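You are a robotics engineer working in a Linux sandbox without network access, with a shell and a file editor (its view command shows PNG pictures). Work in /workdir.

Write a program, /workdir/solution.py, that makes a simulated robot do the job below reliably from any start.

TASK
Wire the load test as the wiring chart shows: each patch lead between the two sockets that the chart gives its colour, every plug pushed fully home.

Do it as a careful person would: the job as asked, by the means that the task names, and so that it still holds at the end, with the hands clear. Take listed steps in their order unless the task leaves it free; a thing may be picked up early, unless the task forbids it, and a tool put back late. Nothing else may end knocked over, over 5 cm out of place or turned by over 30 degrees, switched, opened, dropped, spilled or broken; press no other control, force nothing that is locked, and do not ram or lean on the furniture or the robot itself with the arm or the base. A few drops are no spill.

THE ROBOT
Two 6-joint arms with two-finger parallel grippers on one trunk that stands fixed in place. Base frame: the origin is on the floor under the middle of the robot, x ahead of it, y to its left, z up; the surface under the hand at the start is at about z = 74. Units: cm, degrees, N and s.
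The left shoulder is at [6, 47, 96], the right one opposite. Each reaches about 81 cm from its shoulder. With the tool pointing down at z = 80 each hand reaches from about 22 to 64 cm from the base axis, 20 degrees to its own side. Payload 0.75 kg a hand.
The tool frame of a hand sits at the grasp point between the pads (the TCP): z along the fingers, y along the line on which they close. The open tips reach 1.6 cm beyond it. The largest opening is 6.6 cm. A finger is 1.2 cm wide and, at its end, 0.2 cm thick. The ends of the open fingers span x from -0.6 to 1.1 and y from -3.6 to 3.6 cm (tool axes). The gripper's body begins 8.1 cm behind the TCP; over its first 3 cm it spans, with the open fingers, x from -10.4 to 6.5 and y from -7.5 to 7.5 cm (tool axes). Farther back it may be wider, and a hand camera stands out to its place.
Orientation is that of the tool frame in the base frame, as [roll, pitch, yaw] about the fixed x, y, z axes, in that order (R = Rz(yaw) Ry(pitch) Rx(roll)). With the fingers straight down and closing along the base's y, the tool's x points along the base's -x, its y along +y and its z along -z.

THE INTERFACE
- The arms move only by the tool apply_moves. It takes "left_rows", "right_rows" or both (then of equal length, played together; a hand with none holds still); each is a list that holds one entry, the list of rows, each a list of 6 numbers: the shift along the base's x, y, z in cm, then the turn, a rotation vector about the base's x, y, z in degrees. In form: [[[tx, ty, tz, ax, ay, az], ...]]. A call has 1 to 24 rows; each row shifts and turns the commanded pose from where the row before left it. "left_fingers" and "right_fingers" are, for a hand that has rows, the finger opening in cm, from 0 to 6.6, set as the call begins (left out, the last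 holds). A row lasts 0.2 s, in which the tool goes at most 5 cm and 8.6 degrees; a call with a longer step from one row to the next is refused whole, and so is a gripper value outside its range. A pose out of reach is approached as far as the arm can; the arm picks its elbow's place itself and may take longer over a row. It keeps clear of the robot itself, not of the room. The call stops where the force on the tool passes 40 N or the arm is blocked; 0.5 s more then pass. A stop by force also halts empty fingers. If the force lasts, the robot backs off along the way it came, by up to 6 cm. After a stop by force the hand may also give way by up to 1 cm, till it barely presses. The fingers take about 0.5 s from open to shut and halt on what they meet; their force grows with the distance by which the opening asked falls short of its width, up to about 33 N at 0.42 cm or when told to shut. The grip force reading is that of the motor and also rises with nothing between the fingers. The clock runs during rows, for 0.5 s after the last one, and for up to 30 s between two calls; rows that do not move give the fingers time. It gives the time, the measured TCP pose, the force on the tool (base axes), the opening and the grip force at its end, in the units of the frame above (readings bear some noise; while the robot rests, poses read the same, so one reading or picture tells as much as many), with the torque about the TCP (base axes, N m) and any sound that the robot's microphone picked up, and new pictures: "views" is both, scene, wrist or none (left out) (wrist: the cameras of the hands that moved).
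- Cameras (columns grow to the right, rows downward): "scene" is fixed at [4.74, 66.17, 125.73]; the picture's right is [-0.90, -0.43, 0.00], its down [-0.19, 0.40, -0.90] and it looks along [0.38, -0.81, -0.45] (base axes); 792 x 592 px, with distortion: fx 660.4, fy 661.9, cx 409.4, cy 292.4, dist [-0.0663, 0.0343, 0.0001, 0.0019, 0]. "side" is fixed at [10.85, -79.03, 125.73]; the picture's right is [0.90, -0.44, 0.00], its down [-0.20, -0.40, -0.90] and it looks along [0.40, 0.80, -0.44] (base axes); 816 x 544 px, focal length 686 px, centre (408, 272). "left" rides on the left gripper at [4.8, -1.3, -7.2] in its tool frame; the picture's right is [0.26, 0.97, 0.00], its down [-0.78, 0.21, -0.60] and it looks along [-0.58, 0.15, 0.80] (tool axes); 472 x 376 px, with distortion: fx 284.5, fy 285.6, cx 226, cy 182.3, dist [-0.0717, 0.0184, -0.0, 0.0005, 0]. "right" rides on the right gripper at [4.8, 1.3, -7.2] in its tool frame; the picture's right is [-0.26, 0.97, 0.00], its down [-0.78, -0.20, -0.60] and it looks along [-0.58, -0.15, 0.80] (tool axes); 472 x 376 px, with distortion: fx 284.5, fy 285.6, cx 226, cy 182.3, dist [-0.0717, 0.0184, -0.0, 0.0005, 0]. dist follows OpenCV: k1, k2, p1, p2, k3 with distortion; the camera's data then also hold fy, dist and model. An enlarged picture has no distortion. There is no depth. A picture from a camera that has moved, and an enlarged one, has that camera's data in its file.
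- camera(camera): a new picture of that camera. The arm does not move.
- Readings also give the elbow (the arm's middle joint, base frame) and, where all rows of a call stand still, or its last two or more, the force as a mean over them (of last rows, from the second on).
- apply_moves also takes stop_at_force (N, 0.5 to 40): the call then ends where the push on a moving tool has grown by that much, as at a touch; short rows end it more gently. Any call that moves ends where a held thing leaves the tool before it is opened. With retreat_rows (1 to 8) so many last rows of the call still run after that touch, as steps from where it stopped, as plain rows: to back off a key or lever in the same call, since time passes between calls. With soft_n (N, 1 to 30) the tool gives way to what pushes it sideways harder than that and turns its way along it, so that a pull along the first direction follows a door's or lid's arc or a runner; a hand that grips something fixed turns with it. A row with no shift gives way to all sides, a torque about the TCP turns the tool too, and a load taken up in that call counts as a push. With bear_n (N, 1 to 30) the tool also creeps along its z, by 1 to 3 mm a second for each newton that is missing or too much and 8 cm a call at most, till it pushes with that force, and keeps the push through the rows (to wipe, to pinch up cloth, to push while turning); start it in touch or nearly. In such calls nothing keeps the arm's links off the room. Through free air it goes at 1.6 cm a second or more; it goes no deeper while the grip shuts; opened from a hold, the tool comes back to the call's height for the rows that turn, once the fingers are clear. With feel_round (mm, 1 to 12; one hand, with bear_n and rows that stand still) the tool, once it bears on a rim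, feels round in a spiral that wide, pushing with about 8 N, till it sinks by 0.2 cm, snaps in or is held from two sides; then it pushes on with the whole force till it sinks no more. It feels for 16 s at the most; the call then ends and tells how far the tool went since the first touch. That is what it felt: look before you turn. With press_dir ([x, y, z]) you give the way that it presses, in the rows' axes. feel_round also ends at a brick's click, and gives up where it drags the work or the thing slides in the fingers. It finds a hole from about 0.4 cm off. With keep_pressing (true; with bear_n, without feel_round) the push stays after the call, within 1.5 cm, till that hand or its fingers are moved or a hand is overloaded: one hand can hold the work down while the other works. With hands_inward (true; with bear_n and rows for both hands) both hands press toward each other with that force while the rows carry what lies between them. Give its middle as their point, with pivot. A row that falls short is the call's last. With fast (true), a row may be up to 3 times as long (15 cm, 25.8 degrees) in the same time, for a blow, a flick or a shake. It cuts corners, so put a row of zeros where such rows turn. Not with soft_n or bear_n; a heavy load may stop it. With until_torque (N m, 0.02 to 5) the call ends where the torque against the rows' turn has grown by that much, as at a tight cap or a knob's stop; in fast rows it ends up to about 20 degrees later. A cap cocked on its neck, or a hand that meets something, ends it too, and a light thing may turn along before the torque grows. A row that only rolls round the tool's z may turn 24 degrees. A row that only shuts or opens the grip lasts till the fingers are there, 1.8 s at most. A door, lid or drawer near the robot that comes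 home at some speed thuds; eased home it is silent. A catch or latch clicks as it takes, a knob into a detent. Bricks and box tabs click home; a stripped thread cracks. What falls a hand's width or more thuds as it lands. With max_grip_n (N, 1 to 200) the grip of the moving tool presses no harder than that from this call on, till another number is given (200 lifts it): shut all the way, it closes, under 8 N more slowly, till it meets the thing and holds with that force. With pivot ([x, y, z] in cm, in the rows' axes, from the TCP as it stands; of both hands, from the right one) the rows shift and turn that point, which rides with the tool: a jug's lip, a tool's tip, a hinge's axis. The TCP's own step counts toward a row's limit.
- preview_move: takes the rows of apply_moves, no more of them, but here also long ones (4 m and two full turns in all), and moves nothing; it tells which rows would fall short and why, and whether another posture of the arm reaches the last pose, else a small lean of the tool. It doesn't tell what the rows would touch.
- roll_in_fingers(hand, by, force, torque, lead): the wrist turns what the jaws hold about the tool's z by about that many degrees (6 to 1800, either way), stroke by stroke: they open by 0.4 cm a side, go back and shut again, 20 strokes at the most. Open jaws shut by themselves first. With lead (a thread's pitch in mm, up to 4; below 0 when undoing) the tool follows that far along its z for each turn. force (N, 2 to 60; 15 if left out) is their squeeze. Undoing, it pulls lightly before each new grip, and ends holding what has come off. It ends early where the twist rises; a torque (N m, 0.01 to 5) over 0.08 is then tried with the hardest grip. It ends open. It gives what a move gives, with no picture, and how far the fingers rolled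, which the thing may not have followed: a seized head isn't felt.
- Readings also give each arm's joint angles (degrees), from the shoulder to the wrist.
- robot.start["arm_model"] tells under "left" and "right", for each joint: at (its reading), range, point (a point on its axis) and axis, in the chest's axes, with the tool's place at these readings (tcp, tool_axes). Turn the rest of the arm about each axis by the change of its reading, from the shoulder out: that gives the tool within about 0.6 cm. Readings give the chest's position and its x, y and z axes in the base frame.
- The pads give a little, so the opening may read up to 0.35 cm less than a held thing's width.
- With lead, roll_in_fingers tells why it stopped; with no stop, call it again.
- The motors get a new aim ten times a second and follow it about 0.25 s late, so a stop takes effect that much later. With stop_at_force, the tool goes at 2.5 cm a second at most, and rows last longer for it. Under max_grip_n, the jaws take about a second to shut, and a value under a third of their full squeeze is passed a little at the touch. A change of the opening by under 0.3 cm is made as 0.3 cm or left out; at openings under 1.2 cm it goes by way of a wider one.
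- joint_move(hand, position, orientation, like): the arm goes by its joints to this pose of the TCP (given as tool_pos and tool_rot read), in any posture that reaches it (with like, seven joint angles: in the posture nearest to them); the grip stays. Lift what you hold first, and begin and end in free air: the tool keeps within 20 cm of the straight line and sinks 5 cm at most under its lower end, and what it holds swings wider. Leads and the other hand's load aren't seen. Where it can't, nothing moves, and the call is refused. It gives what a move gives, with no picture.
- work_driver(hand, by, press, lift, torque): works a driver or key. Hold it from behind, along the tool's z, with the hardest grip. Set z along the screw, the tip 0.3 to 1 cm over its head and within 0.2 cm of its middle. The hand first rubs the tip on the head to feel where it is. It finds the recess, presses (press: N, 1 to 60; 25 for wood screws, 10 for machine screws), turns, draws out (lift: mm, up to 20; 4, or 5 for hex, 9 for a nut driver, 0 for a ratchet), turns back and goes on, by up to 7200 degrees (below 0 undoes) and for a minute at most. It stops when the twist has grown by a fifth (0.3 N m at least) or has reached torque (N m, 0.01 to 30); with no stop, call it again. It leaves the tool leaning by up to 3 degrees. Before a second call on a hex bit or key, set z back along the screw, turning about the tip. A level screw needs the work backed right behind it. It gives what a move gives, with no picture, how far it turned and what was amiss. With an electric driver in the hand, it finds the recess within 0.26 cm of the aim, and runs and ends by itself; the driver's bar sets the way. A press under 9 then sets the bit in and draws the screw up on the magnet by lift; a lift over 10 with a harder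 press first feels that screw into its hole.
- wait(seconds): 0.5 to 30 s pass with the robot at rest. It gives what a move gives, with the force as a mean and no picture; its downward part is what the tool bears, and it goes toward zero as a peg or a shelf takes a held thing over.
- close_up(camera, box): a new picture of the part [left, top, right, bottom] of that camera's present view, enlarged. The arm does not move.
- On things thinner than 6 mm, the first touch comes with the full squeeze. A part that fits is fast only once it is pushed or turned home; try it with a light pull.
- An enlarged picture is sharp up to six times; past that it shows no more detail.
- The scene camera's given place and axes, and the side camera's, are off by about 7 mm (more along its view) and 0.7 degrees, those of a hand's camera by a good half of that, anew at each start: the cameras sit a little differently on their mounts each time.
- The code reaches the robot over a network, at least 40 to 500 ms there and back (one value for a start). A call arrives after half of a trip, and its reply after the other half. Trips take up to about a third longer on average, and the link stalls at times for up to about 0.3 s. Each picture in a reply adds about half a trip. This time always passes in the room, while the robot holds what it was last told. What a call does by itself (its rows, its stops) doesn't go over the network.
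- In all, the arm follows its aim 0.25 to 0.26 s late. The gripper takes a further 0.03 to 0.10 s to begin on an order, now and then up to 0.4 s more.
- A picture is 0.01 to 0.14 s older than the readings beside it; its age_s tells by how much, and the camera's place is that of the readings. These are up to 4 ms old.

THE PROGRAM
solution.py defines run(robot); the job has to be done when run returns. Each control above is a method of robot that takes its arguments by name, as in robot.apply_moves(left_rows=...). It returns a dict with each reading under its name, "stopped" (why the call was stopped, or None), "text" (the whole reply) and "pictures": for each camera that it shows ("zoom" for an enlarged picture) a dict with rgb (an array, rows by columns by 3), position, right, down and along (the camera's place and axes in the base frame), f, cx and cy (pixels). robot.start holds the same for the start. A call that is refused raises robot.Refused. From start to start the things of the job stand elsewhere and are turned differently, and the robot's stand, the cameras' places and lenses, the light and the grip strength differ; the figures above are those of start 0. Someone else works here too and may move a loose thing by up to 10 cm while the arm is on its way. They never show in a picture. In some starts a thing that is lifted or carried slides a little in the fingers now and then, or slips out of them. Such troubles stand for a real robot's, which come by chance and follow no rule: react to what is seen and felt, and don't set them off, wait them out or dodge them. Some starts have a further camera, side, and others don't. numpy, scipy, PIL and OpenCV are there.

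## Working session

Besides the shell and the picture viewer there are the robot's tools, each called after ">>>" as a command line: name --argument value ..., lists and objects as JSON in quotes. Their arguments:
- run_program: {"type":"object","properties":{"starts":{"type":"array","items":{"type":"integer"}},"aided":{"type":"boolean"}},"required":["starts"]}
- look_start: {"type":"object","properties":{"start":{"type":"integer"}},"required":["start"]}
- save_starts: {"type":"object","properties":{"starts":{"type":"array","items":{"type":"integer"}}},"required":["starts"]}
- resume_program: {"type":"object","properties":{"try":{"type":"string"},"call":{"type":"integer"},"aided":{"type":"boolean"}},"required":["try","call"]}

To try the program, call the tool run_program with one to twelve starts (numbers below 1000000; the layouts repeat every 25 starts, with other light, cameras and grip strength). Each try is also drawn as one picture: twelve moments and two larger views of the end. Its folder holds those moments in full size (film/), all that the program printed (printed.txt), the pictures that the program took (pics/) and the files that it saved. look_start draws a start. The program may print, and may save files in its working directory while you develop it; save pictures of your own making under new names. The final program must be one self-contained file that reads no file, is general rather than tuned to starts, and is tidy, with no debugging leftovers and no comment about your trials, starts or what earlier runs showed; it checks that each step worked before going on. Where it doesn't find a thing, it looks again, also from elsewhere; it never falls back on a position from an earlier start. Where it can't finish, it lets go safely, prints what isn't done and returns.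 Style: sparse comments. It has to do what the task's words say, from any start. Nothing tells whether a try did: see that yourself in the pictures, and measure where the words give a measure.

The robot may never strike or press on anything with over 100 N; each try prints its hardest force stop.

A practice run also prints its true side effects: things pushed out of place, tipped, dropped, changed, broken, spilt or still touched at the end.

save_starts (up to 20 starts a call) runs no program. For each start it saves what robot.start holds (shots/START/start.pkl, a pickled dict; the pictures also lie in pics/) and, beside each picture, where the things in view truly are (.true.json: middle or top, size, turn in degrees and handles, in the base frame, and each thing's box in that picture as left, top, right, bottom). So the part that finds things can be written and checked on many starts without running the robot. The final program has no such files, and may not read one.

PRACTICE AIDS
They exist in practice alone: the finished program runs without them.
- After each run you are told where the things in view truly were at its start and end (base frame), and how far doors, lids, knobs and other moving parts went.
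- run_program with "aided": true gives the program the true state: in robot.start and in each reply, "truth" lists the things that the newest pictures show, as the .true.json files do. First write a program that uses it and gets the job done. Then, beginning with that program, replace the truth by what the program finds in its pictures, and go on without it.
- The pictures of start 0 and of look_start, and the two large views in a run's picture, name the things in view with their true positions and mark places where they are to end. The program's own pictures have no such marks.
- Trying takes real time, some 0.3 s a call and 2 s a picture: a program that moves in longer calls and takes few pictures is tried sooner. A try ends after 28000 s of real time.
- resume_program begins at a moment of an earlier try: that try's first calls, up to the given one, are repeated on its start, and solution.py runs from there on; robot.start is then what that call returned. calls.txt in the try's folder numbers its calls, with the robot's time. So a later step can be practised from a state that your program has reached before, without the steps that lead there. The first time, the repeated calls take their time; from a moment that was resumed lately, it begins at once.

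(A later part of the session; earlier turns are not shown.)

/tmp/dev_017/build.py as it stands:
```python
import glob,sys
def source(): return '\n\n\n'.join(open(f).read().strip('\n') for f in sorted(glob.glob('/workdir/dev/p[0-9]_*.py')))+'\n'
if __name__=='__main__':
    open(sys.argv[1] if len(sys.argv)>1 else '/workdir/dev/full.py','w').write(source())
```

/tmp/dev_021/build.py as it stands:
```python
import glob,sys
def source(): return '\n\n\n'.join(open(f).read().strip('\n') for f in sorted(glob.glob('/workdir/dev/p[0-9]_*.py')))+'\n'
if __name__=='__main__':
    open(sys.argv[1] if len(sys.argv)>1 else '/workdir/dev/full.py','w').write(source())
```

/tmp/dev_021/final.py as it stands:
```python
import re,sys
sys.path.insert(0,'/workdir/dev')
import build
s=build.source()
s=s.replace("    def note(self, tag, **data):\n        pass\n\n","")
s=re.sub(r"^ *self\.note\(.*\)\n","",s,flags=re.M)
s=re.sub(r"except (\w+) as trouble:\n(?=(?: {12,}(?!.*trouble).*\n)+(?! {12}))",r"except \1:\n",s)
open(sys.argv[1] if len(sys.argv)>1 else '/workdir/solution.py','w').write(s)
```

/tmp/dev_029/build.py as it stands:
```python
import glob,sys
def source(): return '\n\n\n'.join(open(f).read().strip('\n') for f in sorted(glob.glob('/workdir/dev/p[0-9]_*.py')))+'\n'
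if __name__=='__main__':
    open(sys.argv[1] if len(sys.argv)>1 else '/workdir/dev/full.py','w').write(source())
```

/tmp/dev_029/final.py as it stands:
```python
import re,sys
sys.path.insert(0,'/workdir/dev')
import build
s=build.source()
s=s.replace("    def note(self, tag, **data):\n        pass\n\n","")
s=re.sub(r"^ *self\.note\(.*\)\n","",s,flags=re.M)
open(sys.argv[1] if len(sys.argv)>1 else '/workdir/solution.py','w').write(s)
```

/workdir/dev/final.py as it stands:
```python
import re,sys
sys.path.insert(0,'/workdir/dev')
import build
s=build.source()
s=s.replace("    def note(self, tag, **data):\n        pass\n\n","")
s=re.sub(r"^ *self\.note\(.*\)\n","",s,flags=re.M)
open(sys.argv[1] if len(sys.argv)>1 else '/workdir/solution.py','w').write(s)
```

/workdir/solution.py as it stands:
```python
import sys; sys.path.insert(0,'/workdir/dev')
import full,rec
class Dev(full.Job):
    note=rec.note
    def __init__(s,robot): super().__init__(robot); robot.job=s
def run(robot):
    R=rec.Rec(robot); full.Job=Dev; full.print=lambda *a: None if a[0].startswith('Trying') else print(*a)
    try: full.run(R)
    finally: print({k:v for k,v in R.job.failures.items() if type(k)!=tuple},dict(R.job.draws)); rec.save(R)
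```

```bash
cd /workdir && python3 dev/build.py; python3 dev/final.py; wc solution.py; sed -n 1,330p solution.py
```

```text
 1262  8489 66125 solution.py
"""Wire the load test: read the chart, then plug each lead into its two sockets."""
from collections import Counter
from itertools import permutations, product

import cv2
import numpy as np
from scipy.optimize import least_squares
from scipy.spatial.transform import Rotation as Rot

COLOURS = ('red', 'yellow', 'green', 'blue', 'black')
SOCKETS = 2 * len(COLOURS)
TABLE, PANEL = 74.0, 52.0
RING_R, HOLE_R = 0.8, 0.235
BARREL_R, PIN_R = 0.59, 0.2
SHOULDER, PIN_ROOT, PIN_TIP = 1.33, 1.5, 3.1
X, Y, Z = np.eye(3)

JOINTS = [0, 1, 3, 4, 5, 6]
PLAY = np.radians([0.2, 0.7, 0.5, 0.15, 0.2, 0.1])
STIFFNESS = np.degrees([1.33, 4.0, 5.0, 0.93, 1.8, 0.5]) * 100
OFFSET_SPREAD = np.radians([0.9, 0.35, 0.35, 2.5, 1.5, 2.3])
OPEN = 6.6


class Failed(Exception):
    """A step did not work; the caller may try it another way."""


class Moved(Failed):
    """A plug no longer lies where it was seen."""


class Hindered(Failed):
    """Other leads hide a plug or keep the fingers from it."""


def unit(v):
    return v / np.sqrt(np.einsum('...i,...i', v, v))[..., None]


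def heading(yaw):
    yaw = np.radians(yaw)
    return np.stack([np.cos(yaw), np.sin(yaw), np.zeros_like(yaw)], -1)


def attitude(yaw=0.0, pitch=0.0, roll=0.0):
    """Fingers down, leaning forward by pitch, rolled about the heading."""
    return Rot.from_euler('ZXY', [yaw, roll, 180 - pitch], degrees=True)


def split(motion, step):
    """Equal rows that add up to this shift and turn."""
    count = int(max(np.linalg.norm(motion[:3]) / step, np.linalg.norm(motion[3:]) / 7.5)) + 1
    return [motion / count] * count


def climb(score, start, steps, shrinks=(1, 0.4, 0.15)):
    """Coarse-to-fine grid search; score takes many trials at once."""
    grid = np.array(list(product(range(-2, 3), repeat=len(start)))) * steps
    best = np.array(start, float)
    for shrink in shrinks:
        trials = best + grid * shrink
        values = score(trials, shrink)
        best = trials[values.argmax()]
    return best, values.max()


class Arm:
    """One arm, moved and located by its calibrated kinematics."""

    def __init__(self, robot, name):
        self.robot, self.name = robot, name
        self.side = 1 if name == 'left' else -1
        model, chest = robot.start['arm_model'][name], np.array(robot.start['chest position'])
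        self.rest = np.radians(model['at'])[JOINTS]
        self.shoulder_room = model['range'][1][1] - model['at'][1]
        self.points = np.array(model['point'])[JOINTS] + chest
        self.axes = unit(np.array(model['axis'])[JOINTS])
        self.tool = np.array(model['tcp']) + chest, Rot.from_matrix(np.array(model['tool_axes']).T).as_matrix()
        self.offsets, self.slack, self.lead = np.zeros((3, 6))
        self.mount, self.panel_error, self.table = np.zeros(3), 0.35, TABLE
        self.touched = self.parked = self.snapped = False
        self.read(robot.start)

    def read(self, reply):
        self.reply = reply
        self.q = np.radians(reply[self.name + '_joint angles'])[JOINTS]
        self.width = reply[self.name + '_width']
        self.force = np.array(reply.get(self.name + '_mean force', reply[self.name + '_ft_force']))
        self.reading = (np.array(reply[self.name + '_tool_pos']),
                        Rot.from_euler('xyz', reply[self.name + '_tool_rot'], degrees=True))
        self.pos, self.rot = self.true_pose(self.q, *self.reading)

    def forward(self, q):
        turn, shift, points, axes = np.eye(3), np.zeros(3), [], []
        for point, axis, step in zip(self.points, self.axes,
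                                     Rot.from_rotvec(self.axes * (q - self.rest)[:, None]).as_matrix()):
            points.append(turn @ point + shift)
            axes.append(turn @ axis)
            shift = shift + turn @ (point - step @ point)
            turn = turn @ step
        pos = turn @ self.tool[0] + shift
        return pos, turn @ self.tool[1], np.vstack([np.cross(axes, pos - points).T, np.transpose(axes)])

    def error(self, q, offsets=None):
        """Shift and turn from the read pose to the true one."""
        p0, r0, _ = self.forward(q)
        p1, r1, _ = self.forward(q + (self.offsets if offsets is None else offsets))
        return p1 - p0, Rot.from_matrix(r1 @ r0.T)

    def true_pose(self, q, pos, rot):
        shift, turn = self.error(q)
        return pos + shift, turn * rot

    def joint_change(self, start, shift, turn):
        """How the joints move when the tool shifts and turns along a straight line."""
        q, weights = start.copy(), np.array([1, 1, 1, 20, 20, 20])
        p0, r0, _ = self.forward(q)
        count = int(max(np.linalg.norm(shift) / 2, np.linalg.norm(turn) / 0.05)) + 1
        for part in np.r_[np.linspace(0, 1, count + 1)[1:], 1, 1]:
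            p, r, jac = self.forward(q)
            miss = np.r_[p0 + shift * part - p, (Rot.from_rotvec(turn * part) * Rot.from_matrix(r0 @ r.T)).as_rotvec()]
            jac = jac * weights[:, None]
            q += np.linalg.solve(jac.T @ jac + 0.3 * np.eye(6), jac.T @ (miss * weights))
        return q - start

    def posture(self, pos, rot):
        """Share of the full stretch; in degrees the shoulder's room and the wrist's bend in and across the arm's plane."""
        shoulder, elbow, wrist = self.points[[1, 2, 4]]
        upper, lower = np.linalg.norm(elbow - shoulder), np.linalg.norm(wrist - elbow)
        along = rot.apply(Z)
        span = pos - along * np.linalg.norm(self.tool[0] - wrist) - shoulder
        length, out = np.linalg.norm(span), unit(span * [1, 1, 0])
        upper_arm, forearm = (
            np.arcsin(span[2] / length) + way * np.arccos(min(1.0, (length ** 2 + a * a - b * b) / (2 * length * a)))
            for way, a, b in ((1, upper, lower), (-1, lower, upper)))
        return (length / (upper + lower),
                self.shoulder_room + np.degrees(upper_arm - np.arcsin(unit(elbow - shoulder)[2])),
                np.degrees(forearm - np.arctan2(along[2], along @ out)), np.degrees(np.arcsin(np.cross(out, along)[2])))

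    def send(self, rows, fingers=None, look=False, **options):
        rows = np.asarray(rows, float).tolist()
        if fingers is not None:
            options[self.name + '_fingers'] = fingers
        while rows:
            count = len(rows) if len(rows) <= 24 else 12
            options[self.name + '_rows'], rows = [rows[:count]], rows[count:]
            self.read(self.robot.apply_moves(views='wrist' if look and not rows else 'none', **options))
            self.snapped |= 'snap' in self.reply.get('heard', '')
            if self.reply['stopped']:
                break
        return not self.reply['stopped']

    def move(self, *path, step=4.0, rest=1, **options):
        """Along straight lines through true poses (place, attitude), taking up the play of the joints."""
        q, (pos, rot), rows = self.q, self.reading, []
        for place, aim in path:
            here, facing = self.true_pose(q, pos, rot)
            change = self.joint_change(q, place - here, (aim * facing.inv()).as_rotvec())
            lean = np.tanh(change / np.radians(0.2))
            slack = PLAY * lean + np.clip(self.slack, -PLAY, PLAY) * (1 - np.abs(lean))
            extra = self.forward(q + change)[2] @ slack - self.forward(q)[2] @ self.slack
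            q, self.slack = q + change, slack
            shift, turn = self.error(q)
            leg = np.r_[place - shift - pos, (turn.inv() * aim * rot.inv()).as_rotvec()] + extra
            pos, rot = place - shift, turn.inv() * aim
            rows += split(np.r_[leg[:3], np.degrees(leg[3:])], step)
        return self.send(rows + [np.zeros(6)] * rest, **options)

    def grip(self, width, look=False):
        return self.send(np.zeros((4, 6)), width, look)

    def holds(self):
        return 0.85 < self.width < 1.25

    def bear(self, *forces, advance=0.0):
        """Lead the hand so far that the soft joints push a held plug with these forces in turn."""
        q, (pos, rot, jac) = self.q, self.forward(self.q)
        lever = jac[:3] + np.cross(jac[3:].T, rot @ [-1.5, 0, 2.3]).T
        rows = split(np.r_[advance * X, 0, 0, 0], 0.25) if advance else []
        for force in forces:
            ahead, turned, _ = self.forward(q + lever.T @ force / STIFFNESS)
            lead = np.r_[ahead - pos, Rot.from_matrix(turned @ rot.T).as_rotvec(degrees=True)]
            rows += split(lead - self.lead, 0.45 if np.any(force) else 1.5)
            self.lead = lead
        done = self.send(rows + [np.zeros(6)] * 2)
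        self.lead = self.lead * done
        self.slack = (self.slack + q + self.joint_change(q, advance * X, np.zeros(3)) - self.q) * done

    def view(self):
        pictures = self.reply['pictures'] if self.name in self.reply['pictures'] else self.robot.camera(camera=self.name)['pictures']
        return View(self, pictures[self.name])

    def zoom(self, points, margin):
        """An enlarged picture that holds these points."""
        size = np.array(self.robot.start['pictures'][self.name]['rgb'].shape[1::-1])
        lens = self.robot.start['pictures'][self.name]
        wide = View(self, lens, self.camera_pose())
        uv = wide.project(points)
        half = size * min(max((np.ptp(uv, axis=0) / 2 + margin) / size), 0.5)
        middle = np.clip((uv.min(0) + uv.max(0)) / 2, half, size - half)
        reply = self.robot.close_up(camera=self.name, box=np.r_[middle - half, middle + half].tolist())
        return View(self, reply['pictures']['zoom'])

    def camera_pose(self):
        start = self.robot.start
        picture = start['pictures'][self.name]
        turn = self.reading[1] * Rot.from_euler('xyz', start[self.name + '_tool_rot'], degrees=True).inv()
        return (self.reading[0] + turn.apply(np.subtract(picture['position'], start[self.name + '_tool_pos'])),
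                turn.apply([picture[k] for k in ('right', 'down', 'along')]))


class View:
    """A wrist picture with its camera at the calibrated place."""

    def __init__(self, arm, picture, pose=None):
        self.arm, self.rgb = arm, picture['rgb']
        self.f = np.array([picture['f'], picture.get('fy', picture['f'])])
        self.centre = np.array([picture['cx'], picture['cy']])
        self.k1, self.k2 = picture.get('dist', (0, 0))[:2]
        self.clear = np.ones(self.rgb.shape[:2], np.float32)
        pos, axes = pose or (picture['position'], [picture[k] for k in ('right', 'down', 'along')])
        self.taken = arm.q, arm.reading, np.array(pos), Rot.from_matrix(np.transpose(axes))
        self.place()

    def place(self, offsets=None):
        q, (tcp, rot), pos, axes = self.taken
        shift, turn = self.arm.error(q, offsets)
        self.tcp, self.rot = tcp + shift, turn * rot
        self.pos = self.tcp + turn.apply(pos - tcp) + self.rot.apply(self.arm.mount)
        self.axes = (turn * axes).as_matrix()

    def project(self, points):
        c = (np.asarray(points) - self.pos) @ self.axes
        n = c[..., :2] / np.maximum(c[..., 2:], 1e-3)
        r2 = np.minimum((n * n).sum(-1, keepdims=True), 2.0)
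        return n * (1 + self.k1 * r2 + self.k2 * r2 * r2) * self.f + self.centre

    def hit(self, pixels, axis, value):
        """Where the rays of these pixels meet the plane on which coordinate axis has that value."""
        n = bent = (np.asarray(pixels, float) - self.centre) / self.f
        for _ in range(5):
            r2 = (n * n).sum(-1, keepdims=True)
            n = bent / (1 + self.k1 * r2 + self.k2 * r2 * r2)
        ray = np.concatenate([n, np.ones_like(n[..., :1])], -1) @ self.axes.T
        return self.pos + ray * ((value - self.pos[axis]) / ray[..., axis:axis + 1])

    def sample(self, image, points):
        uv = self.project(points).astype(np.float32)
        return cv2.remap(image, uv[..., 0], uv[..., 1], cv2.INTER_LINEAR)


def plane_grid(origin, across, down, width, height, scale):
    i, j = np.meshgrid(np.arange(int(width * scale)), np.arange(int(height * scale)))
    return origin + (i[..., None] * across + j[..., None] * down) / scale


def peaks(score, least, gap):
    top = (score >= cv2.dilate(score, np.ones((gap, gap), np.uint8))) & (score > least)
    top[[0, -1]] = top[:, [0, -1]] = False
    return np.argwhere(top)


def subpixel(score, j, i):
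    def offset(a, b, c):
        return 0.5 * (a - c) / min(a - 2 * b + c, -1e-9)
    return np.array([i + offset(*score[j, i - 1:i + 2]), j + offset(*score[j - 1:j + 2, i])])


def correlate(image, template, support):
    t = (template - template[support].mean()) * support
    box = support.astype(np.float32) / support.sum()
    mean = cv2.filter2D(image, -1, box)
    spread = np.sqrt(np.maximum(cv2.filter2D(image * image, -1, box) - mean * mean, 25))
    return cv2.filter2D(image, -1, (t / np.sqrt((t * t).sum() * support.sum())).astype(np.float32)) / spread


def find_rings(view, panel_x):
    """Pixels of the socket rings that lie in one row, from left to right."""
    scale, origin = 10, np.array([panel_x, 55, TABLE + 16])
    gray = view.sample(view.rgb.astype(np.float32).mean(2), plane_grid(origin, -Y, -Z, 110, 24, scale))
    blur = scale * np.linalg.norm(view.pos - [panel_x, view.pos[1], TABLE]) / view.f[0]
    radius = np.hypot(*np.mgrid[-14:15, -14:15]) / scale
    score = np.zeros_like(gray)
    for size in (0.77, 0.94, 1.12):
        ring = ((radius < RING_R * size) & (radius > HOLE_R * size)).astype(np.float32)
        score = np.maximum(score, correlate(gray, cv2.GaussianBlur(ring, (0, 0), blur), radius < 1.23 * size))
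    found = []
    for j, i in peaks(score, 0.7, 15):
        patch = gray[j - 14:j + 15, i - 14:i + 15]
        if patch.shape == radius.shape:
            inner, outer = patch[(radius > 0.35) & (radius < 0.55)], patch[(radius > 1.05) & (radius < 1.3)]
            if np.median(inner) > 1.5 * np.median(outer) and np.percentile(outer, 5) > 0:
                found.append(subpixel(score, j, i) / scale)
    found = np.array(sorted(found, key=lambda p: p[0])).reshape(-1, 2)
    row = found[:0]
    for k, a in enumerate(found):
        for b in found[k + 1:]:
            d = unit(b - a)
            near = np.abs((found - a) @ [d[1], -d[0]]) < 0.3
            if abs(d[1]) < 0.25 and near.sum() > len(row):
                row = found[near]
    return view.project(origin - row @ [Y, Z])


def match_row(view, pixels, sockets, doubt):
    """Which socket each ring is, from the pattern of their gaps; None if that is not clear."""
    if len(pixels) < 2:
        return None
    seen, known = view.hit(pixels, 0, sockets[:, 0].mean())[:, 1], sockets[:, 1]
    fits = []
    for i in range(len(known)):
        for j in range(i + len(seen) - 1, len(known)):
            stretch = (known[j] - known[i]) / (seen[-1] - seen[0])
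            mapped = known[i] + stretch * (seen - seen[0])
            index = np.abs(mapped[:, None] - known).argmin(1)
            cost = (((mapped - known[index]) / 0.35) ** 2).sum() + (np.log(stretch) / (0.03 * doubt)) ** 2
            fits.append((cost + ((mapped - seen).mean() / doubt) ** 2, tuple(index)))
    fits.sort()
    if fits and fits[0][0] < 25 and not any(c < fits[0][0] + 6 and k != fits[0][1] for c, k in fits):
        return np.array(fits[0][1])
    return None


def fit_rig(arms, sightings, sockets):
    """Socket places that explain all ring sightings; sets the joint offsets of the arms as well."""
    def places(p):
        y = p[15:]
        return np.c_[p[12] + p[14] * (y - y.mean()), y, np.full(len(y), p[13])]
```

```bash
cd /workdir && sed -n 330,790p solution.py
```

```text
    def misfit(p):
        out = [p[:12], p[14:15] / 0.02]
        for view, pixels, index in sightings:
            offsets = p[:12].reshape(2, 6)[arms.index(view.arm)] * OFFSET_SPREAD
            view.place(offsets)
            out.append((view.project(places(p)[index]) - pixels).ravel() * 2 / np.sqrt(len(index)))
            out.append((view.tcp - view.taken[1][0]) / 1.5)
        return np.concatenate(out)

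    first = np.r_[np.concatenate([arm.offsets / OFFSET_SPREAD for arm in arms]),
                  sockets[:, 0].mean(), sockets[:, 2].mean(), 0, sockets[:, 1]]
    p = least_squares(misfit, first, loss='soft_l1', ftol=1e-4).x
    for arm, offsets in zip(arms, p[:12].reshape(2, 6)):
        arm.offsets = offsets * OFFSET_SPREAD
        arm.read(arm.reply)
    return places(p)


def calibrate_fingers(arm, views):
    """Find what the open fingers hide, and from their tips where the camera really sits."""
    brightest = cv2.GaussianBlur(np.max([v.rgb for v in views], 0).max(2), (0, 0), 1)
    labels = cv2.connectedComponents((brightest < 0.5 * np.median(brightest[:60])).astype(np.uint8))[1]
    view, fingers, corners, tips = views[0], np.zeros(labels.shape, bool), [], []
    for side in (-1, 1):
        tip, inward, shank = view.tcp + view.rot.apply(
            [[0.6, side * OPEN / 2, 1.6], [1.6, side * (OPEN / 2 - 1), 1.6], [0.6, side * (OPEN / 2 + 0.8), -0.5]])
        u, v = view.project(shank).astype(int)
        near = labels[v - 15:v + 15, u - 15:u + 15]
        if not near.any():
            raise Failed('the fingers are not seen')
        finger = labels == np.bincount(near[near > 0]).argmax()
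        pixels = np.argwhere(finger)[:, ::-1]
        pixels = pixels[np.linalg.norm(pixels - view.project(tip), axis=1) < 45]
        way = unit(view.project(inward) - view.project(tip))
        corners.append(pixels[np.argsort(pixels @ way)[-3:]].mean(0) + 1.5 * way)
        tips.append(tip)
        fingers |= finger

    def misfit(mount):
        return np.r_[(view.project(tips - view.rot.apply(mount)) - corners).ravel(), mount / 0.5]

    arm.mount = arm.mount + least_squares(misfit, np.zeros(3)).x
    arm.clear = 1 - cv2.dilate(fingers.astype(np.float32), np.ones((7, 7), np.uint8))
    for view in views:
        view.place()


def read_chart(view, middle):
    """Lead colours of the sockets from left to right: lines across the chart that cut ten wires vote on them."""
    scale, votes = 10, Counter()
    hues = {'red': (1, 0, 0), 'yellow': (1, 0.8, 0), 'green': (0, 1, 0.4), 'blue': (0, 0.35, 1)}
    for tilt in (-0.04, -0.02, 0, 0.02, 0.04):
        grid = plane_grid(middle + [15, 30, 24 - 30 * tilt], tilt * Z - Y, -Z, 60, 28, scale)
        flat = cv2.GaussianBlur(view.sample(view.rgb.astype(np.float32), grid), (0, 0), 0.8)
        paper = cv2.morphologyEx(flat, cv2.MORPH_CLOSE, np.ones((1, 13), np.uint8)) + 1
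        tint = flat / paper
        ink = (tint.min(2) < 0.7) & (paper.min(2) > 0.6 * np.percentile(paper.min(2), 95))
        for row, marks in zip(tint, ink):
            ends = np.flatnonzero(np.diff(np.r_[0, marks, 0])).reshape(-1, 2)
            names = []
            for a, b in ends:
                c = row[a + row[a:b].min(1).argmin()]
                hue = (c - c.min()) / (np.ptp(c) + 1e-6)
                names.append('black' if np.ptp(c) < 0.25 * (1 - c.min())
                             else min(hues, key=lambda name: np.linalg.norm(hue - hues[name])))
            for k in range(len(names) - SOCKETS + 1):
                gaps = np.diff(ends[k:k + SOCKETS].mean(1))
                if sorted(names[k:k + SOCKETS]) == sorted(COLOURS * 2) and gaps.max() < 2.2 * gaps.min():
                    votes[tuple(names[k:k + SOCKETS])] += 1
    (wiring, count), (_, rival) = (votes.most_common(2) + [(None, 0)] * 2)[:2]
    return wiring if count >= 4 + 2 * rival else None


LYING_OUTLINE = ([(a, BARREL_R, angle) for angle in (0, 180) for a in np.linspace(-1.2, 1.2, 6)]
                 + [(SHOULDER, BARREL_R, angle) for angle in (25, 40, 55, 125, 140, 155)]
                 + [(a, r, angle) for a, r in ((-2.0, 0.33), (-2.4, 0.26), (-3.0, 0.2)) for angle in (0, 180)])


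def ramp(x, low, high):
    return np.clip((x - low) / (high - low), 0, 1)


def wood_colour(views):
    """The table's colour, which serves as this camera's white balance."""
    pixels = np.concatenate([v.rgb[:80:2, ::2].reshape(-1, 3) for v in views]).astype(np.float32)
    return np.median(pixels[(pixels[:, 0] > 1.08 * pixels[:, 2]) & (pixels[:, 0] < 2.2 * pixels[:, 2])], 0)


def colour_maps(view):
    """For each lead colour, how well each pixel matches it, from 0 to 1."""
    relative = cv2.GaussianBlur(view.rgb.astype(np.float32), (0, 0), 0.7) / view.arm.wood
    r, g, b = np.log(relative + 0.05).transpose(2, 0, 1)
    maps = {'red': ramp(r - g, 0.2, 0.65),
            'yellow': ramp(np.minimum(r, g) - b, 0.25, 0.65) * ramp(r - g, 0.5, 0.3),
            'green': ramp(g - r, 0.2, 0.65) * ramp(g - b, -0.25, -0.05),
            'blue': ramp(b - g, 0.2, 0.55) * ramp(g - r, 0.05, 0.25)}
    level = relative.mean(2)
    distance = (view.pos[2] - TABLE) / max(-view.axes[2, 2], 0.8)
    size = int(2.4 * view.f[0] / distance) | 1
    around = cv2.morphologyEx(level, cv2.MORPH_CLOSE, np.ones((size, size), np.uint8))
    shade = level / (np.minimum(around, 1.1) + 0.02) - 0.7 * np.clip(b - r, -0.15, 0.35)
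    maps['black'] = ramp(shade, 0.66, 0.38) * (1 - np.max(list(maps.values()), 0))
    return maps


def outline(view, centre, axis, parts):
    """Points and outward normals on the outlines of many plugs.

    Each row of parts gives a place along the axis, the radius there, and the angle round the rim
    from the left flank (0) over the far side (90) to the right flank (180).
    """
    centre, axis = centre[:, None], axis[:, None]
    along, radius, angle = np.array(parts, float).T[..., None]
    sight = unit(centre + along * axis - view.pos)
    side, slant = unit(np.cross(axis, sight)), (axis * sight).sum(-1, keepdims=True)
    far, ahead = np.cross(side, axis) * np.sign(slant), unit(axis - slant * sight)
    c, s = np.cos(np.radians(angle)), np.sin(np.radians(angle))
    return centre + along * axis + radius * (c * side - s * far), unit((np.abs(slant) + 0.01) * c * side + s * ahead)


def lying_score(view, likeness, trials, probe):
    """How well plugs at (x, y, yaw) on the table explain the colour map."""
    centre = np.c_[trials[:, :2], np.full(len(trials), view.arm.table + BARREL_R)]
    axis = heading(trials[:, 2])
    points, normals = outline(view, centre, axis, LYING_OUTLINE)
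    edge = view.sample(likeness, points - normals * min(probe, 0.2)) - view.sample(likeness, points + normals * probe)
    left, right, front, tail = edge.reshape(len(trials), 4, -1).mean(2).T
    core = view.sample(likeness, centre[:, None] + np.array([-1, 0, 1, -2.1, -3.2, 2.7, 3.9])[:, None] * axis[:, None])
    return 0.4 * np.minimum(left, right) + 0.2 * front + 0.15 * tail + core @ [0.04, 0.04, 0.04, 0.07, 0.06, -0.05, -0.08]


def in_sight(view, x, y, yaw):
    """Whether a plug lying there would be wholly in the picture and clear of the open fingers."""
    along, side = heading(yaw), heading(yaw + 90)
    points = [np.array([x, y, view.arm.table + BARREL_R]) + a * along + s * side
              for a, s in ((-3, 0), (-1.5, 0.7), (-1.5, -0.7), (1.8, 0.7), (1.8, -0.7))]
    return view.sample(view.clear, np.array([points])).min() > 0.5


def find_plugs(view, likeness, low, high):
    """Plugs of one colour that lie on the table between two corners, as (score, x, y, yaw), best first."""
    scale = 5
    grid = plane_grid(np.r_[low, view.arm.table + BARREL_R], X, Y, *np.subtract(high, low), scale)
    top = view.sample(likeness, grid)
    thick = cv2.GaussianBlur(top, (0, 0), 0.4 * scale) - 0.6 * cv2.GaussianBlur(top, (0, 0), 1.6 * scale)
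    spots = sorted(peaks(thick, 0.3, 7), key=lambda p: -thick[tuple(p)])[:14]
    around = np.array(list(product(np.linspace(-1, 1, 7), np.linspace(-1, 1, 7), range(0, 360, 12))))
    found = []
    for j, i in spots:
        trials = around + np.r_[grid[j, i, :2], 0]
        values = lying_score(view, likeness, trials, 0.3)
        if values.max() > 0.3:
            best, value = climb(lambda t, s: lying_score(view, likeness, t, 0.12 + 0.15 * s),
                                trials[values.argmax()], [0.15, 0.15, 4])
            found.append(np.r_[value, best[:2], (best[2] + 180) % 360 - 180])
    kept = []
    for plug in sorted(found, key=lambda p: -p[0]):
        if plug[0] > 0.3 and in_sight(view, *plug[1:]) and all(np.linalg.norm(plug[1:3] - other[1:3]) > 1.1 for other in kept):
            kept.append(plug)
    return kept


HELD_OUTLINE = np.array(
    [(a, BARREL_R, 0) for a in np.linspace(-1.2, 1.2, 9)] + [(a, BARREL_R, 180) for a in (-1.2, -1.0, -0.8, -0.6)]
    + [(SHOULDER, BARREL_R, angle) for angle in range(20, 135, 12)]
    + [(a, r, angle) for a, r in ((-1.5, 0.49), (-2.4, 0.26)) for angle in (-15, -30, 195, 210)]
    + [(a, 0.4 + 0.155 * (a + 1.5), angle) for a in (-1.95, -2.15, -2.35) for angle in (0, 180)]
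    + [(a, PIN_R, angle) for a in (2.35, 2.6, 2.85) for angle in (0, 180)]
    + [(2.9, PIN_R, angle) for angle in (35, 60, 90, 120, 145)])


def tones(view, blur):
    """Brightness and two hues on a scale on which equal steps are about equally telling."""
    r, g, b = np.log(cv2.GaussianBlur(view.rgb.astype(np.float32), (0, 0), blur) + 12).transpose(2, 0, 1)
    return np.dstack([(r + g + b) / 3, 1.5 * (r - g), 0.75 * (r + g) - 1.5 * b])


def find_edges(view, image, points, normals, reach):
    """How far along its normal the strongest edge lies from each point, and how strong it is."""
    offsets = np.linspace(-1.4 * reach, 1.4 * reach, 29)
    profile = view.sample(image, points[:, None] + normals[:, None] * offsets[:, None]).reshape(len(points), 29, -1)
    slope = np.linalg.norm(profile[:, 6:] - profile[:, :-6], axis=2)
    peak = slope.argmax(1)[:, None]
    weight = np.maximum(slope - 0.6 * slope.max(1, keepdims=True), 0) * (np.abs(np.arange(23) - peak) < 6) + 1e-9
    return weight @ offsets[3:-3] / weight.sum(1), slope.max(1)


def mask_near_finger(view):
    """Mark what the finger on the camera's side hides while it holds a plug."""
    corners = view.tcp + view.rot.apply(np.array([[0.6, 0.59, 1.6], [1.43, 1.15, -4], [1.5, 4, -2]]) * [1, -view.arm.side, 1])
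    cv2.fillPoly(view.clear, [view.project(corners).astype(np.int32)], 0)
    view.clear = cv2.GaussianBlur(view.clear, (0, 0), 4)


def find_held(view, pitch):
    """Middle and axis of the plug in the fingers, and the share of its outline that was seen."""
    frame = view.rot * attitude(0, pitch).inv()
    nominal = view.tcp + frame.apply([0.4, 0, -1.4])
    ways = np.array([frame.apply(X), frame.apply(Y), unit(nominal - view.pos)])
    parts = HELD_OUTLINE * [1, 1, view.arm.side] + [0, 0, 90 - 90 * view.arm.side]
    pin, shoulder = parts[:, 0] > PIN_ROOT, parts[:, 0] == SHOULDER
    spread = np.array([0.8, 0.15, 0.5, 0.8, 7])

    def pose(p):
        return nominal + p[:, :3] @ ways, frame.apply(unit(np.c_[np.ones(len(p)), np.tan(np.radians(p[:, 3:]))]))

    def score(trials, shrink):
        points, normals = outline(view, *pose(trials), parts)
        probe = normals * (0.025 + 0.035 * shrink)
        inner = view.sample(soft, points - probe)
        step = np.linalg.norm(view.sample(soft, points + probe) - inner, axis=2)
        unlike = np.linalg.norm(inner[:, pin] - inner[:, shoulder].mean(1, keepdims=True), axis=2)
        step[:, pin] *= ramp(unlike, 0.15, 0.5)
        return ((step / (step + 0.15) - 0.5) * view.sample(view.clear, points)).mean(1) - 0.004 * ((trials / spread) ** 2).sum(1)

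    def refine(p):
        for reach in (0.07, 0.05):
            points, normals = (a[0] for a in outline(view, *pose(p[None]), parts))
            offset, strength = find_edges(view, sharp, points, normals, reach)
            visible = view.sample(view.clear, points[None])[0] + 1e-6
            target, weight = view.project(points + normals * offset[:, None]), visible * strength / (strength + 0.1)
            across = unit(view.project(points + normals * 0.01) - view.project(points))

            def misfit(p):
                miss = ((view.project(outline(view, *pose(p[None]), parts)[0][0]) - target) * across).sum(1)
                return np.r_[miss * weight * 1000 / view.f[0], p / spread]

            fit = least_squares(misfit, p, loss='cauchy', x_scale=spread, ftol=1e-4)
            p = fit.x
        return p[None], np.average((np.abs(fit.fun[:-5]) < 1.5) & (strength > 0.05), weights=visible)

    soft, sharp = tones(view, 1.8), tones(view, 1.2)
    fits = []
    for depth in (-1, -0.5, 0, 0.5, 1):
        trials = np.array(list(product(np.arange(-1.4, 1.5, 0.1), np.linspace(-0.24, 0.24, 9), [depth], [0], range(-20, 21, 4))))
        start = trials[score(trials, 1).argmax()]
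        fits += [refine(start), refine(climb(score, start, [0.05, 0.02, 0.12, 0.5, 1.5], [0.6])[0])]
    p, seen = max(fits, key=lambda fit: fit[1] + 2 * score(fit[0], 0.4)[0])
    centre, axis = pose(p)
    return centre[0], axis[0], seen


def hooked(view, centre, axis, colour):
    """Whether the cable of another lead lies across the held plug's pin."""
    steps = np.array(list(product(np.linspace(PIN_ROOT, PIN_TIP + 0.8, 14), np.linspace(-0.45, 0.45, 5))))
    points = centre + steps @ [axis, Y]
    return any(view.sample(likeness * view.clear, points[None]).mean() > 0.15
               for other, likeness in colour_maps(view).items() if other not in (colour, 'black'))


def find_hole(view, socket, reach=1.3):
    """Middle of the socket's ring on the panel's plane, its apparent size, and the share of it that was seen."""
    angles = np.radians(np.arange(0, 360, 6))
    spokes = np.c_[0 * angles, np.cos(angles), np.sin(angles)]
    level = tones(view, 1.2)[..., 0].copy()

    def fall(centres, radius, probe):
        inner, outer = (view.sample(level, centres[:, None] + spokes * (radius + d)) for d in (-probe, probe))
        return np.tanh((inner - outer) / 0.4) * view.sample(view.clear, centres[:, None] + spokes * radius)

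    steps = np.arange(-reach, reach + 0.01, 0.05)
    centres = socket + np.array(list(product([0], steps, steps)))
    votes = np.maximum(fall(centres, RING_R, 0.08), 0).mean(1) + 0.5 * np.maximum(-fall(centres, HOLE_R, 0.08), 0).mean(1)
    centre, size = centres[votes.argmax()], 1.0
    radii, normals = np.repeat([RING_R, HOLE_R], len(spokes)), np.tile(spokes, (2, 1))
    for window in (0.09, 0.06):
        offset = find_edges(view, level, centre + normals * size * radii[:, None], normals, window)[0]
        clear = np.r_[fall(centre[None], size * RING_R, 0.08)[0], -fall(centre[None], size * HOLE_R, 0.08)[0]] > 0.6
        points = centre + normals * (size * radii + offset)[:, None]

        def misfit(p):
            miss = np.linalg.norm(points[:, 1:] - p[:2], axis=1) - p[2] * radii - p[3] * (radii < RING_R)
            return np.r_[miss[clear] / 0.012, (p[2] - 1) / 0.03, p[3] / 0.02]

        fit = least_squares(misfit, np.r_[centre[1:], size, 0], loss='cauchy')
        centre, size = np.r_[socket[0], fit.x[:2]], fit.x[2]
    return centre, size, (np.abs(fit.fun[:-2]) < 2).sum() / len(radii)


SEATED_OUTLINE = np.array(
    [(a, BARREL_R, angle) for a in np.linspace(-1.1, 1.1, 5) for angle in (0, 180)]
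    + [(SHOULDER, BARREL_R, angle) for angle in range(30, 151, 15)]
    + [(a, r, angle) for a, r in ((-1.5, 0.49), (-2.4, 0.26)) for angle in (-15, -30, 195, 210)]
    + [(a, 0.4 + 0.155 * (a + 1.5), angle) for a in (-1.95, -2.15, -2.35) for angle in (0, 180)])


def find_seated(view, socket):
    """The hole, how far a plug in it stands out from home, and how clearly a plug is there."""
    hole, image = find_hole(view, socket, 0.7)[0], tones(view, 1.5)

    def score(trials, shrink):
        axis = unit(np.c_[np.ones(len(trials)), np.tan(np.radians(trials[:, 1:3]))])
        centre = hole + trials[:, 3:] * Y - (PIN_ROOT + trials[:, :1]) * axis
        points, normals = outline(view, centre, axis, SEATED_OUTLINE)
        probe = normals * (0.04 + 0.04 * shrink)
        step = np.linalg.norm(view.sample(image, points + probe) - view.sample(image, points - probe), axis=2)
        return (step / (step + 0.15)).mean(1) - 0.01 * ((trials[:, 1:] / [4, 4, 0.06]) ** 2).sum(1)

    trials = np.array(list(product(np.arange(-0.3, 1.5, 0.08), range(-8, 9, 2), range(-2, 11, 3), [0])))
    best, value = climb(score, trials[score(trials, 1).argmax()], [0.05, 1, 1.5, 0.03], (1, 0.4))
    return hole, best[0], value


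GRIP_BEHIND = 0.45


def touch_height(pitch, roll, opening=2.6):
    """Height of the TCP when the fingertips meet the table."""
    pitch, roll = np.radians([pitch, roll])
    return (1.6 * np.cos(pitch) + 0.85 * np.sin(pitch)) * np.cos(roll) + opening / 2 * abs(np.sin(roll))


def grasp_pose(arm, plug, grip, opening=2.6):
    """Pose of the hand with its tips on the table beside the plug; grip is (pitch, roll, turn from the plug's heading)."""
    pitch, roll, turn = grip
    yaw, height = (plug[3] + turn + 180) % 360 - 180, touch_height(pitch, roll, opening)
    behind = GRIP_BEHIND * heading(plug[3]) - (25 - pitch) / 50 * heading(yaw)
    aside = (height - BARREL_R) * np.tan(np.radians(roll)) * heading(yaw - 90)
    return np.r_[plug[1:3], arm.table + height] - behind + aside, attitude(yaw, pitch, roll)


def spanned(view, plug, colours):
    """Whether a cable of one of these colours runs over the plug's barrel or right beside it."""
    maps = colour_maps(view)
    steps = np.array(list(product(np.linspace(-1.6, 1.2, 15), np.linspace(-0.9, 0.9, 10))))
    points = np.r_[plug[1:3], view.arm.table + 1] + steps @ heading(np.array([plug[3], plug[3] + 90]))
    return any(view.sample(maps[c] * view.clear, points[None]).mean() > 0.07 for c in colours)


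def way_down(view, colour, plug, grip, panel):
    """Where along the plug the fingertips can best come down among the other leads: (cost, along, left gap, right gap)."""
    maps = colour_maps(view)
    ends = np.r_[plug[1:3], view.arm.table + BARREL_R] + np.outer([-1.5, 1.3], heading(plug[3]))
    cv2.line(maps[colour], *view.project(ends).astype(int).tolist(), 0, int(1.6 * view.f[0] / np.linalg.norm(ends[0] - view.pos)))
    clutter = np.max(list(maps.values()), 0) * view.clear
    foreign = np.max([m for c, m in maps.items() if c != colour], 0) * view.clear
    forward, left = heading(plug[3] + grip[2]), heading(plug[3] + grip[2] + 90)
    sole = np.linspace(-0.4, 1.5, 9)[:, None, None] * forward
    options = []
    for along in np.arange(-4, 3.1, 0.5):
        centre = np.r_[plug[1:3], view.arm.table + 0.5] + (along - GRIP_BEHIND) * heading(plug[3])
        if along > 0 and centre[0] > panel - 3:
            continue
        cost, gaps = 0.25 * abs(along) + 1.5 * (abs(along) >= 2), []
        for side in (left, -left):
            def cost_of(gap):
                under = view.sample(clutter, centre + sole + np.array([gap - 0.15, gap + 0.1, gap + 0.4])[:, None] * side)
                within = view.sample(foreign, centre + sole + np.linspace(0, gap, 5)[:, None] * side)
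                return 3 * np.sort(under.ravel())[-3:].mean() + 3 * within.mean() + 0.8 * (1.3 - gap)

            gaps.append(min((1.3, 1.1, 0.95), key=cost_of))
            cost += cost_of(gaps[-1])
        options.append((cost, along, *gaps))
    return min(options)


def lower(arm, height):
    """Down until the fingertips touch; says whether they got to the table."""
    for push in (4, 6, 9):
        before = arm.pos[2]
        arm.send([[0, 0, -0.15, 0, 0, 0]] * 24, stop_at_force=push)
        above = arm.pos[2] - arm.table - height
        if above < (0.25 if arm.touched else -0.3) or (push > 4 and above < 0.7 and before - arm.pos[2] < 0.12):
            break
    if above < (0.3 if arm.touched else 0.7):
        arm.table, arm.touched = arm.table + above * (0.5 if arm.touched else 1), True
        return 0.0
    return above


def offset_seen(view, colour, plug):
    """How far the plug between the open fingers is from where it was thought to be."""
    likeness = colour_maps(view)[colour]
    best, score = climb(lambda t, s: lying_score(view, likeness, t, 0.12 + 0.15 * s), plug[1:], [0.3, 0.3, 4])
    return np.r_[0, best - plug[1:]] * (score > 0.6)


def ways_to_draw(view, colour, low, high, anchors):
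    """Where the fingertips can straddle a lead's cable and draw it aside: (merit, place, yaw, goal)."""
    maps = {c: m * view.clear for c, m in colour_maps(view).items()}
    clutter = np.max(list(maps.values()) + [1 - view.clear], 0)
    foreign = np.max([m for c, m in maps.items() if c != colour], 0)
    grid = plane_grid(np.r_[low, view.arm.table + 0.2], X, Y, *np.subtract(high, low), 5)
    cable = grid[tuple(peaks(cv2.GaussianBlur(view.sample(maps[colour], grid), (0, 0), 0.8), 0.35, 3)[:400].T)]
    yaws, ways, found = np.arange(-90, 90, 10), np.arange(0, 360, 15), []

    def around(image, place, yaw, alongs, asides):
        steps = np.array(list(product(alongs, asides)))
        return view.sample(image, place + steps[:, :1] * heading(yaw)[:, None] + steps[:, 1:] * heading(yaw + 90)[:, None])

    for place, length in product(cable, (4, 6, 8, 11)):
        line = around(maps[colour], place, yaws, np.linspace(-1, 1, 7), [0]).mean(1)
        beside = around(clutter, place, yaws, np.linspace(-0.9, 0.9, 7), [-1.3, -1, -0.7, 0.7, 1, 1.3])
        merits = 2 * ramp(line, 0.2, 0.7) - 1 - np.sort(beside)[:, -4:].mean(1) + 0.3 * np.abs(heading(yaws)[:, 1]) * (line > 0.6)
        goals = place + length * heading(ways)
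        crossed = np.sort(around(foreign, place, ways, np.arange(1, length + 1, 0.2), [-1, 0, 1]))[:, -6:].mean(1)
        gains = 0.06 * np.linalg.norm(goals[:, None] - cable, axis=2).min(1) + 0.05 * (high[0] - goals[:, 0]) - 1.5 * crossed
        gains -= 9 * ((goals[:, :2] < low) | (goals[:, :2] > high)).any(1)
        for anchor in anchors:
            gains -= 9 * (np.linalg.norm(goals - anchor, axis=1) > 24)
        if merits.max() > 0.2:
            found.append((merits.max() + gains.max(), place, yaws[merits.argmax()], goals[gains.argmax()]))
    return found


SURE, LIKELY = 0.62, 0.52
SEATED_DEPTH = 1.68
SHEEN = 0.1  # a glossy black plug looks this much deeper in than it is


def cell(place):
    return tuple(np.round(place / 3))


def strain(arm, poses, panel):
    """What it costs to pass through these poses: near full stretch, a joint's end, a straight wrist or the instruments."""
    stretch, room, bend, sideways = np.transpose([arm.posture(*pose) for pose in poses])
    corners = np.vstack([pos + rot.apply(list(product((-10.4, 7), (-7.5, 7.5), [-8.1]))) for pos, rot in poses[:1]])
    if stretch.max() > 0.975 or room.min() < 2 or ((corners[:, 0] > panel - 1) & (corners[:, 2] < TABLE + 11)).any():
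        return np.inf
    return (30 * max(stretch.max() - 0.91, 0) + 0.3 * max(8 - room.min(), 0)
            + 0.3 * max(14 - np.hypot(np.maximum(bend, 0), sideways).min(), 0))


class Job:
    def __init__(self, robot):
        self.robot = robot
        self.arms = [Arm(robot, 'left'), Arm(robot, 'right')]
        self.sockets = self.wiring = self.panel = self.hole = None
        self.seated, self.loose, self.heard = set(), set(), set()
        self.lying = {colour: [] for colour in COLOURS}
        self.last_seen = {}
        self.failures, self.draws = Counter(), Counter()

    def ends(self, colour):
        return [k for k, c in enumerate(self.wiring) if c == colour]

    def free_sockets(self, colour):
        return [k for k in self.ends(colour) if k not in self.seated | self.loose]

    def park(self, arm):
        if not arm.parked:
            arm.move(([25, 42 * arm.side, 104], attitude()), fingers=OPEN, rest=0)
            arm.parked = True

    def use(self, arm):
        self.park(self.arms[arm is self.arms[0]])
        arm.parked = False
        return arm

    def look(self, arm, place, pitch, inward=0):
        self.use(arm).move((np.array(place, float), attitude(-inward * arm.side, pitch)), fingers=OPEN, rest=2, look=True)
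        return arm.view()

    def survey(self):
        """Calibrate both hands' cameras on the row of sockets, and find the sockets with them."""
        views, tops = [arm.view() for arm in self.arms], []
        for arm in self.arms:
            s = arm.side
            views += [self.look(arm, place, 25) for place in ([29, 22 * s, 100], [38, 6 * s, 88], [29, 5 * s, 103])]
```

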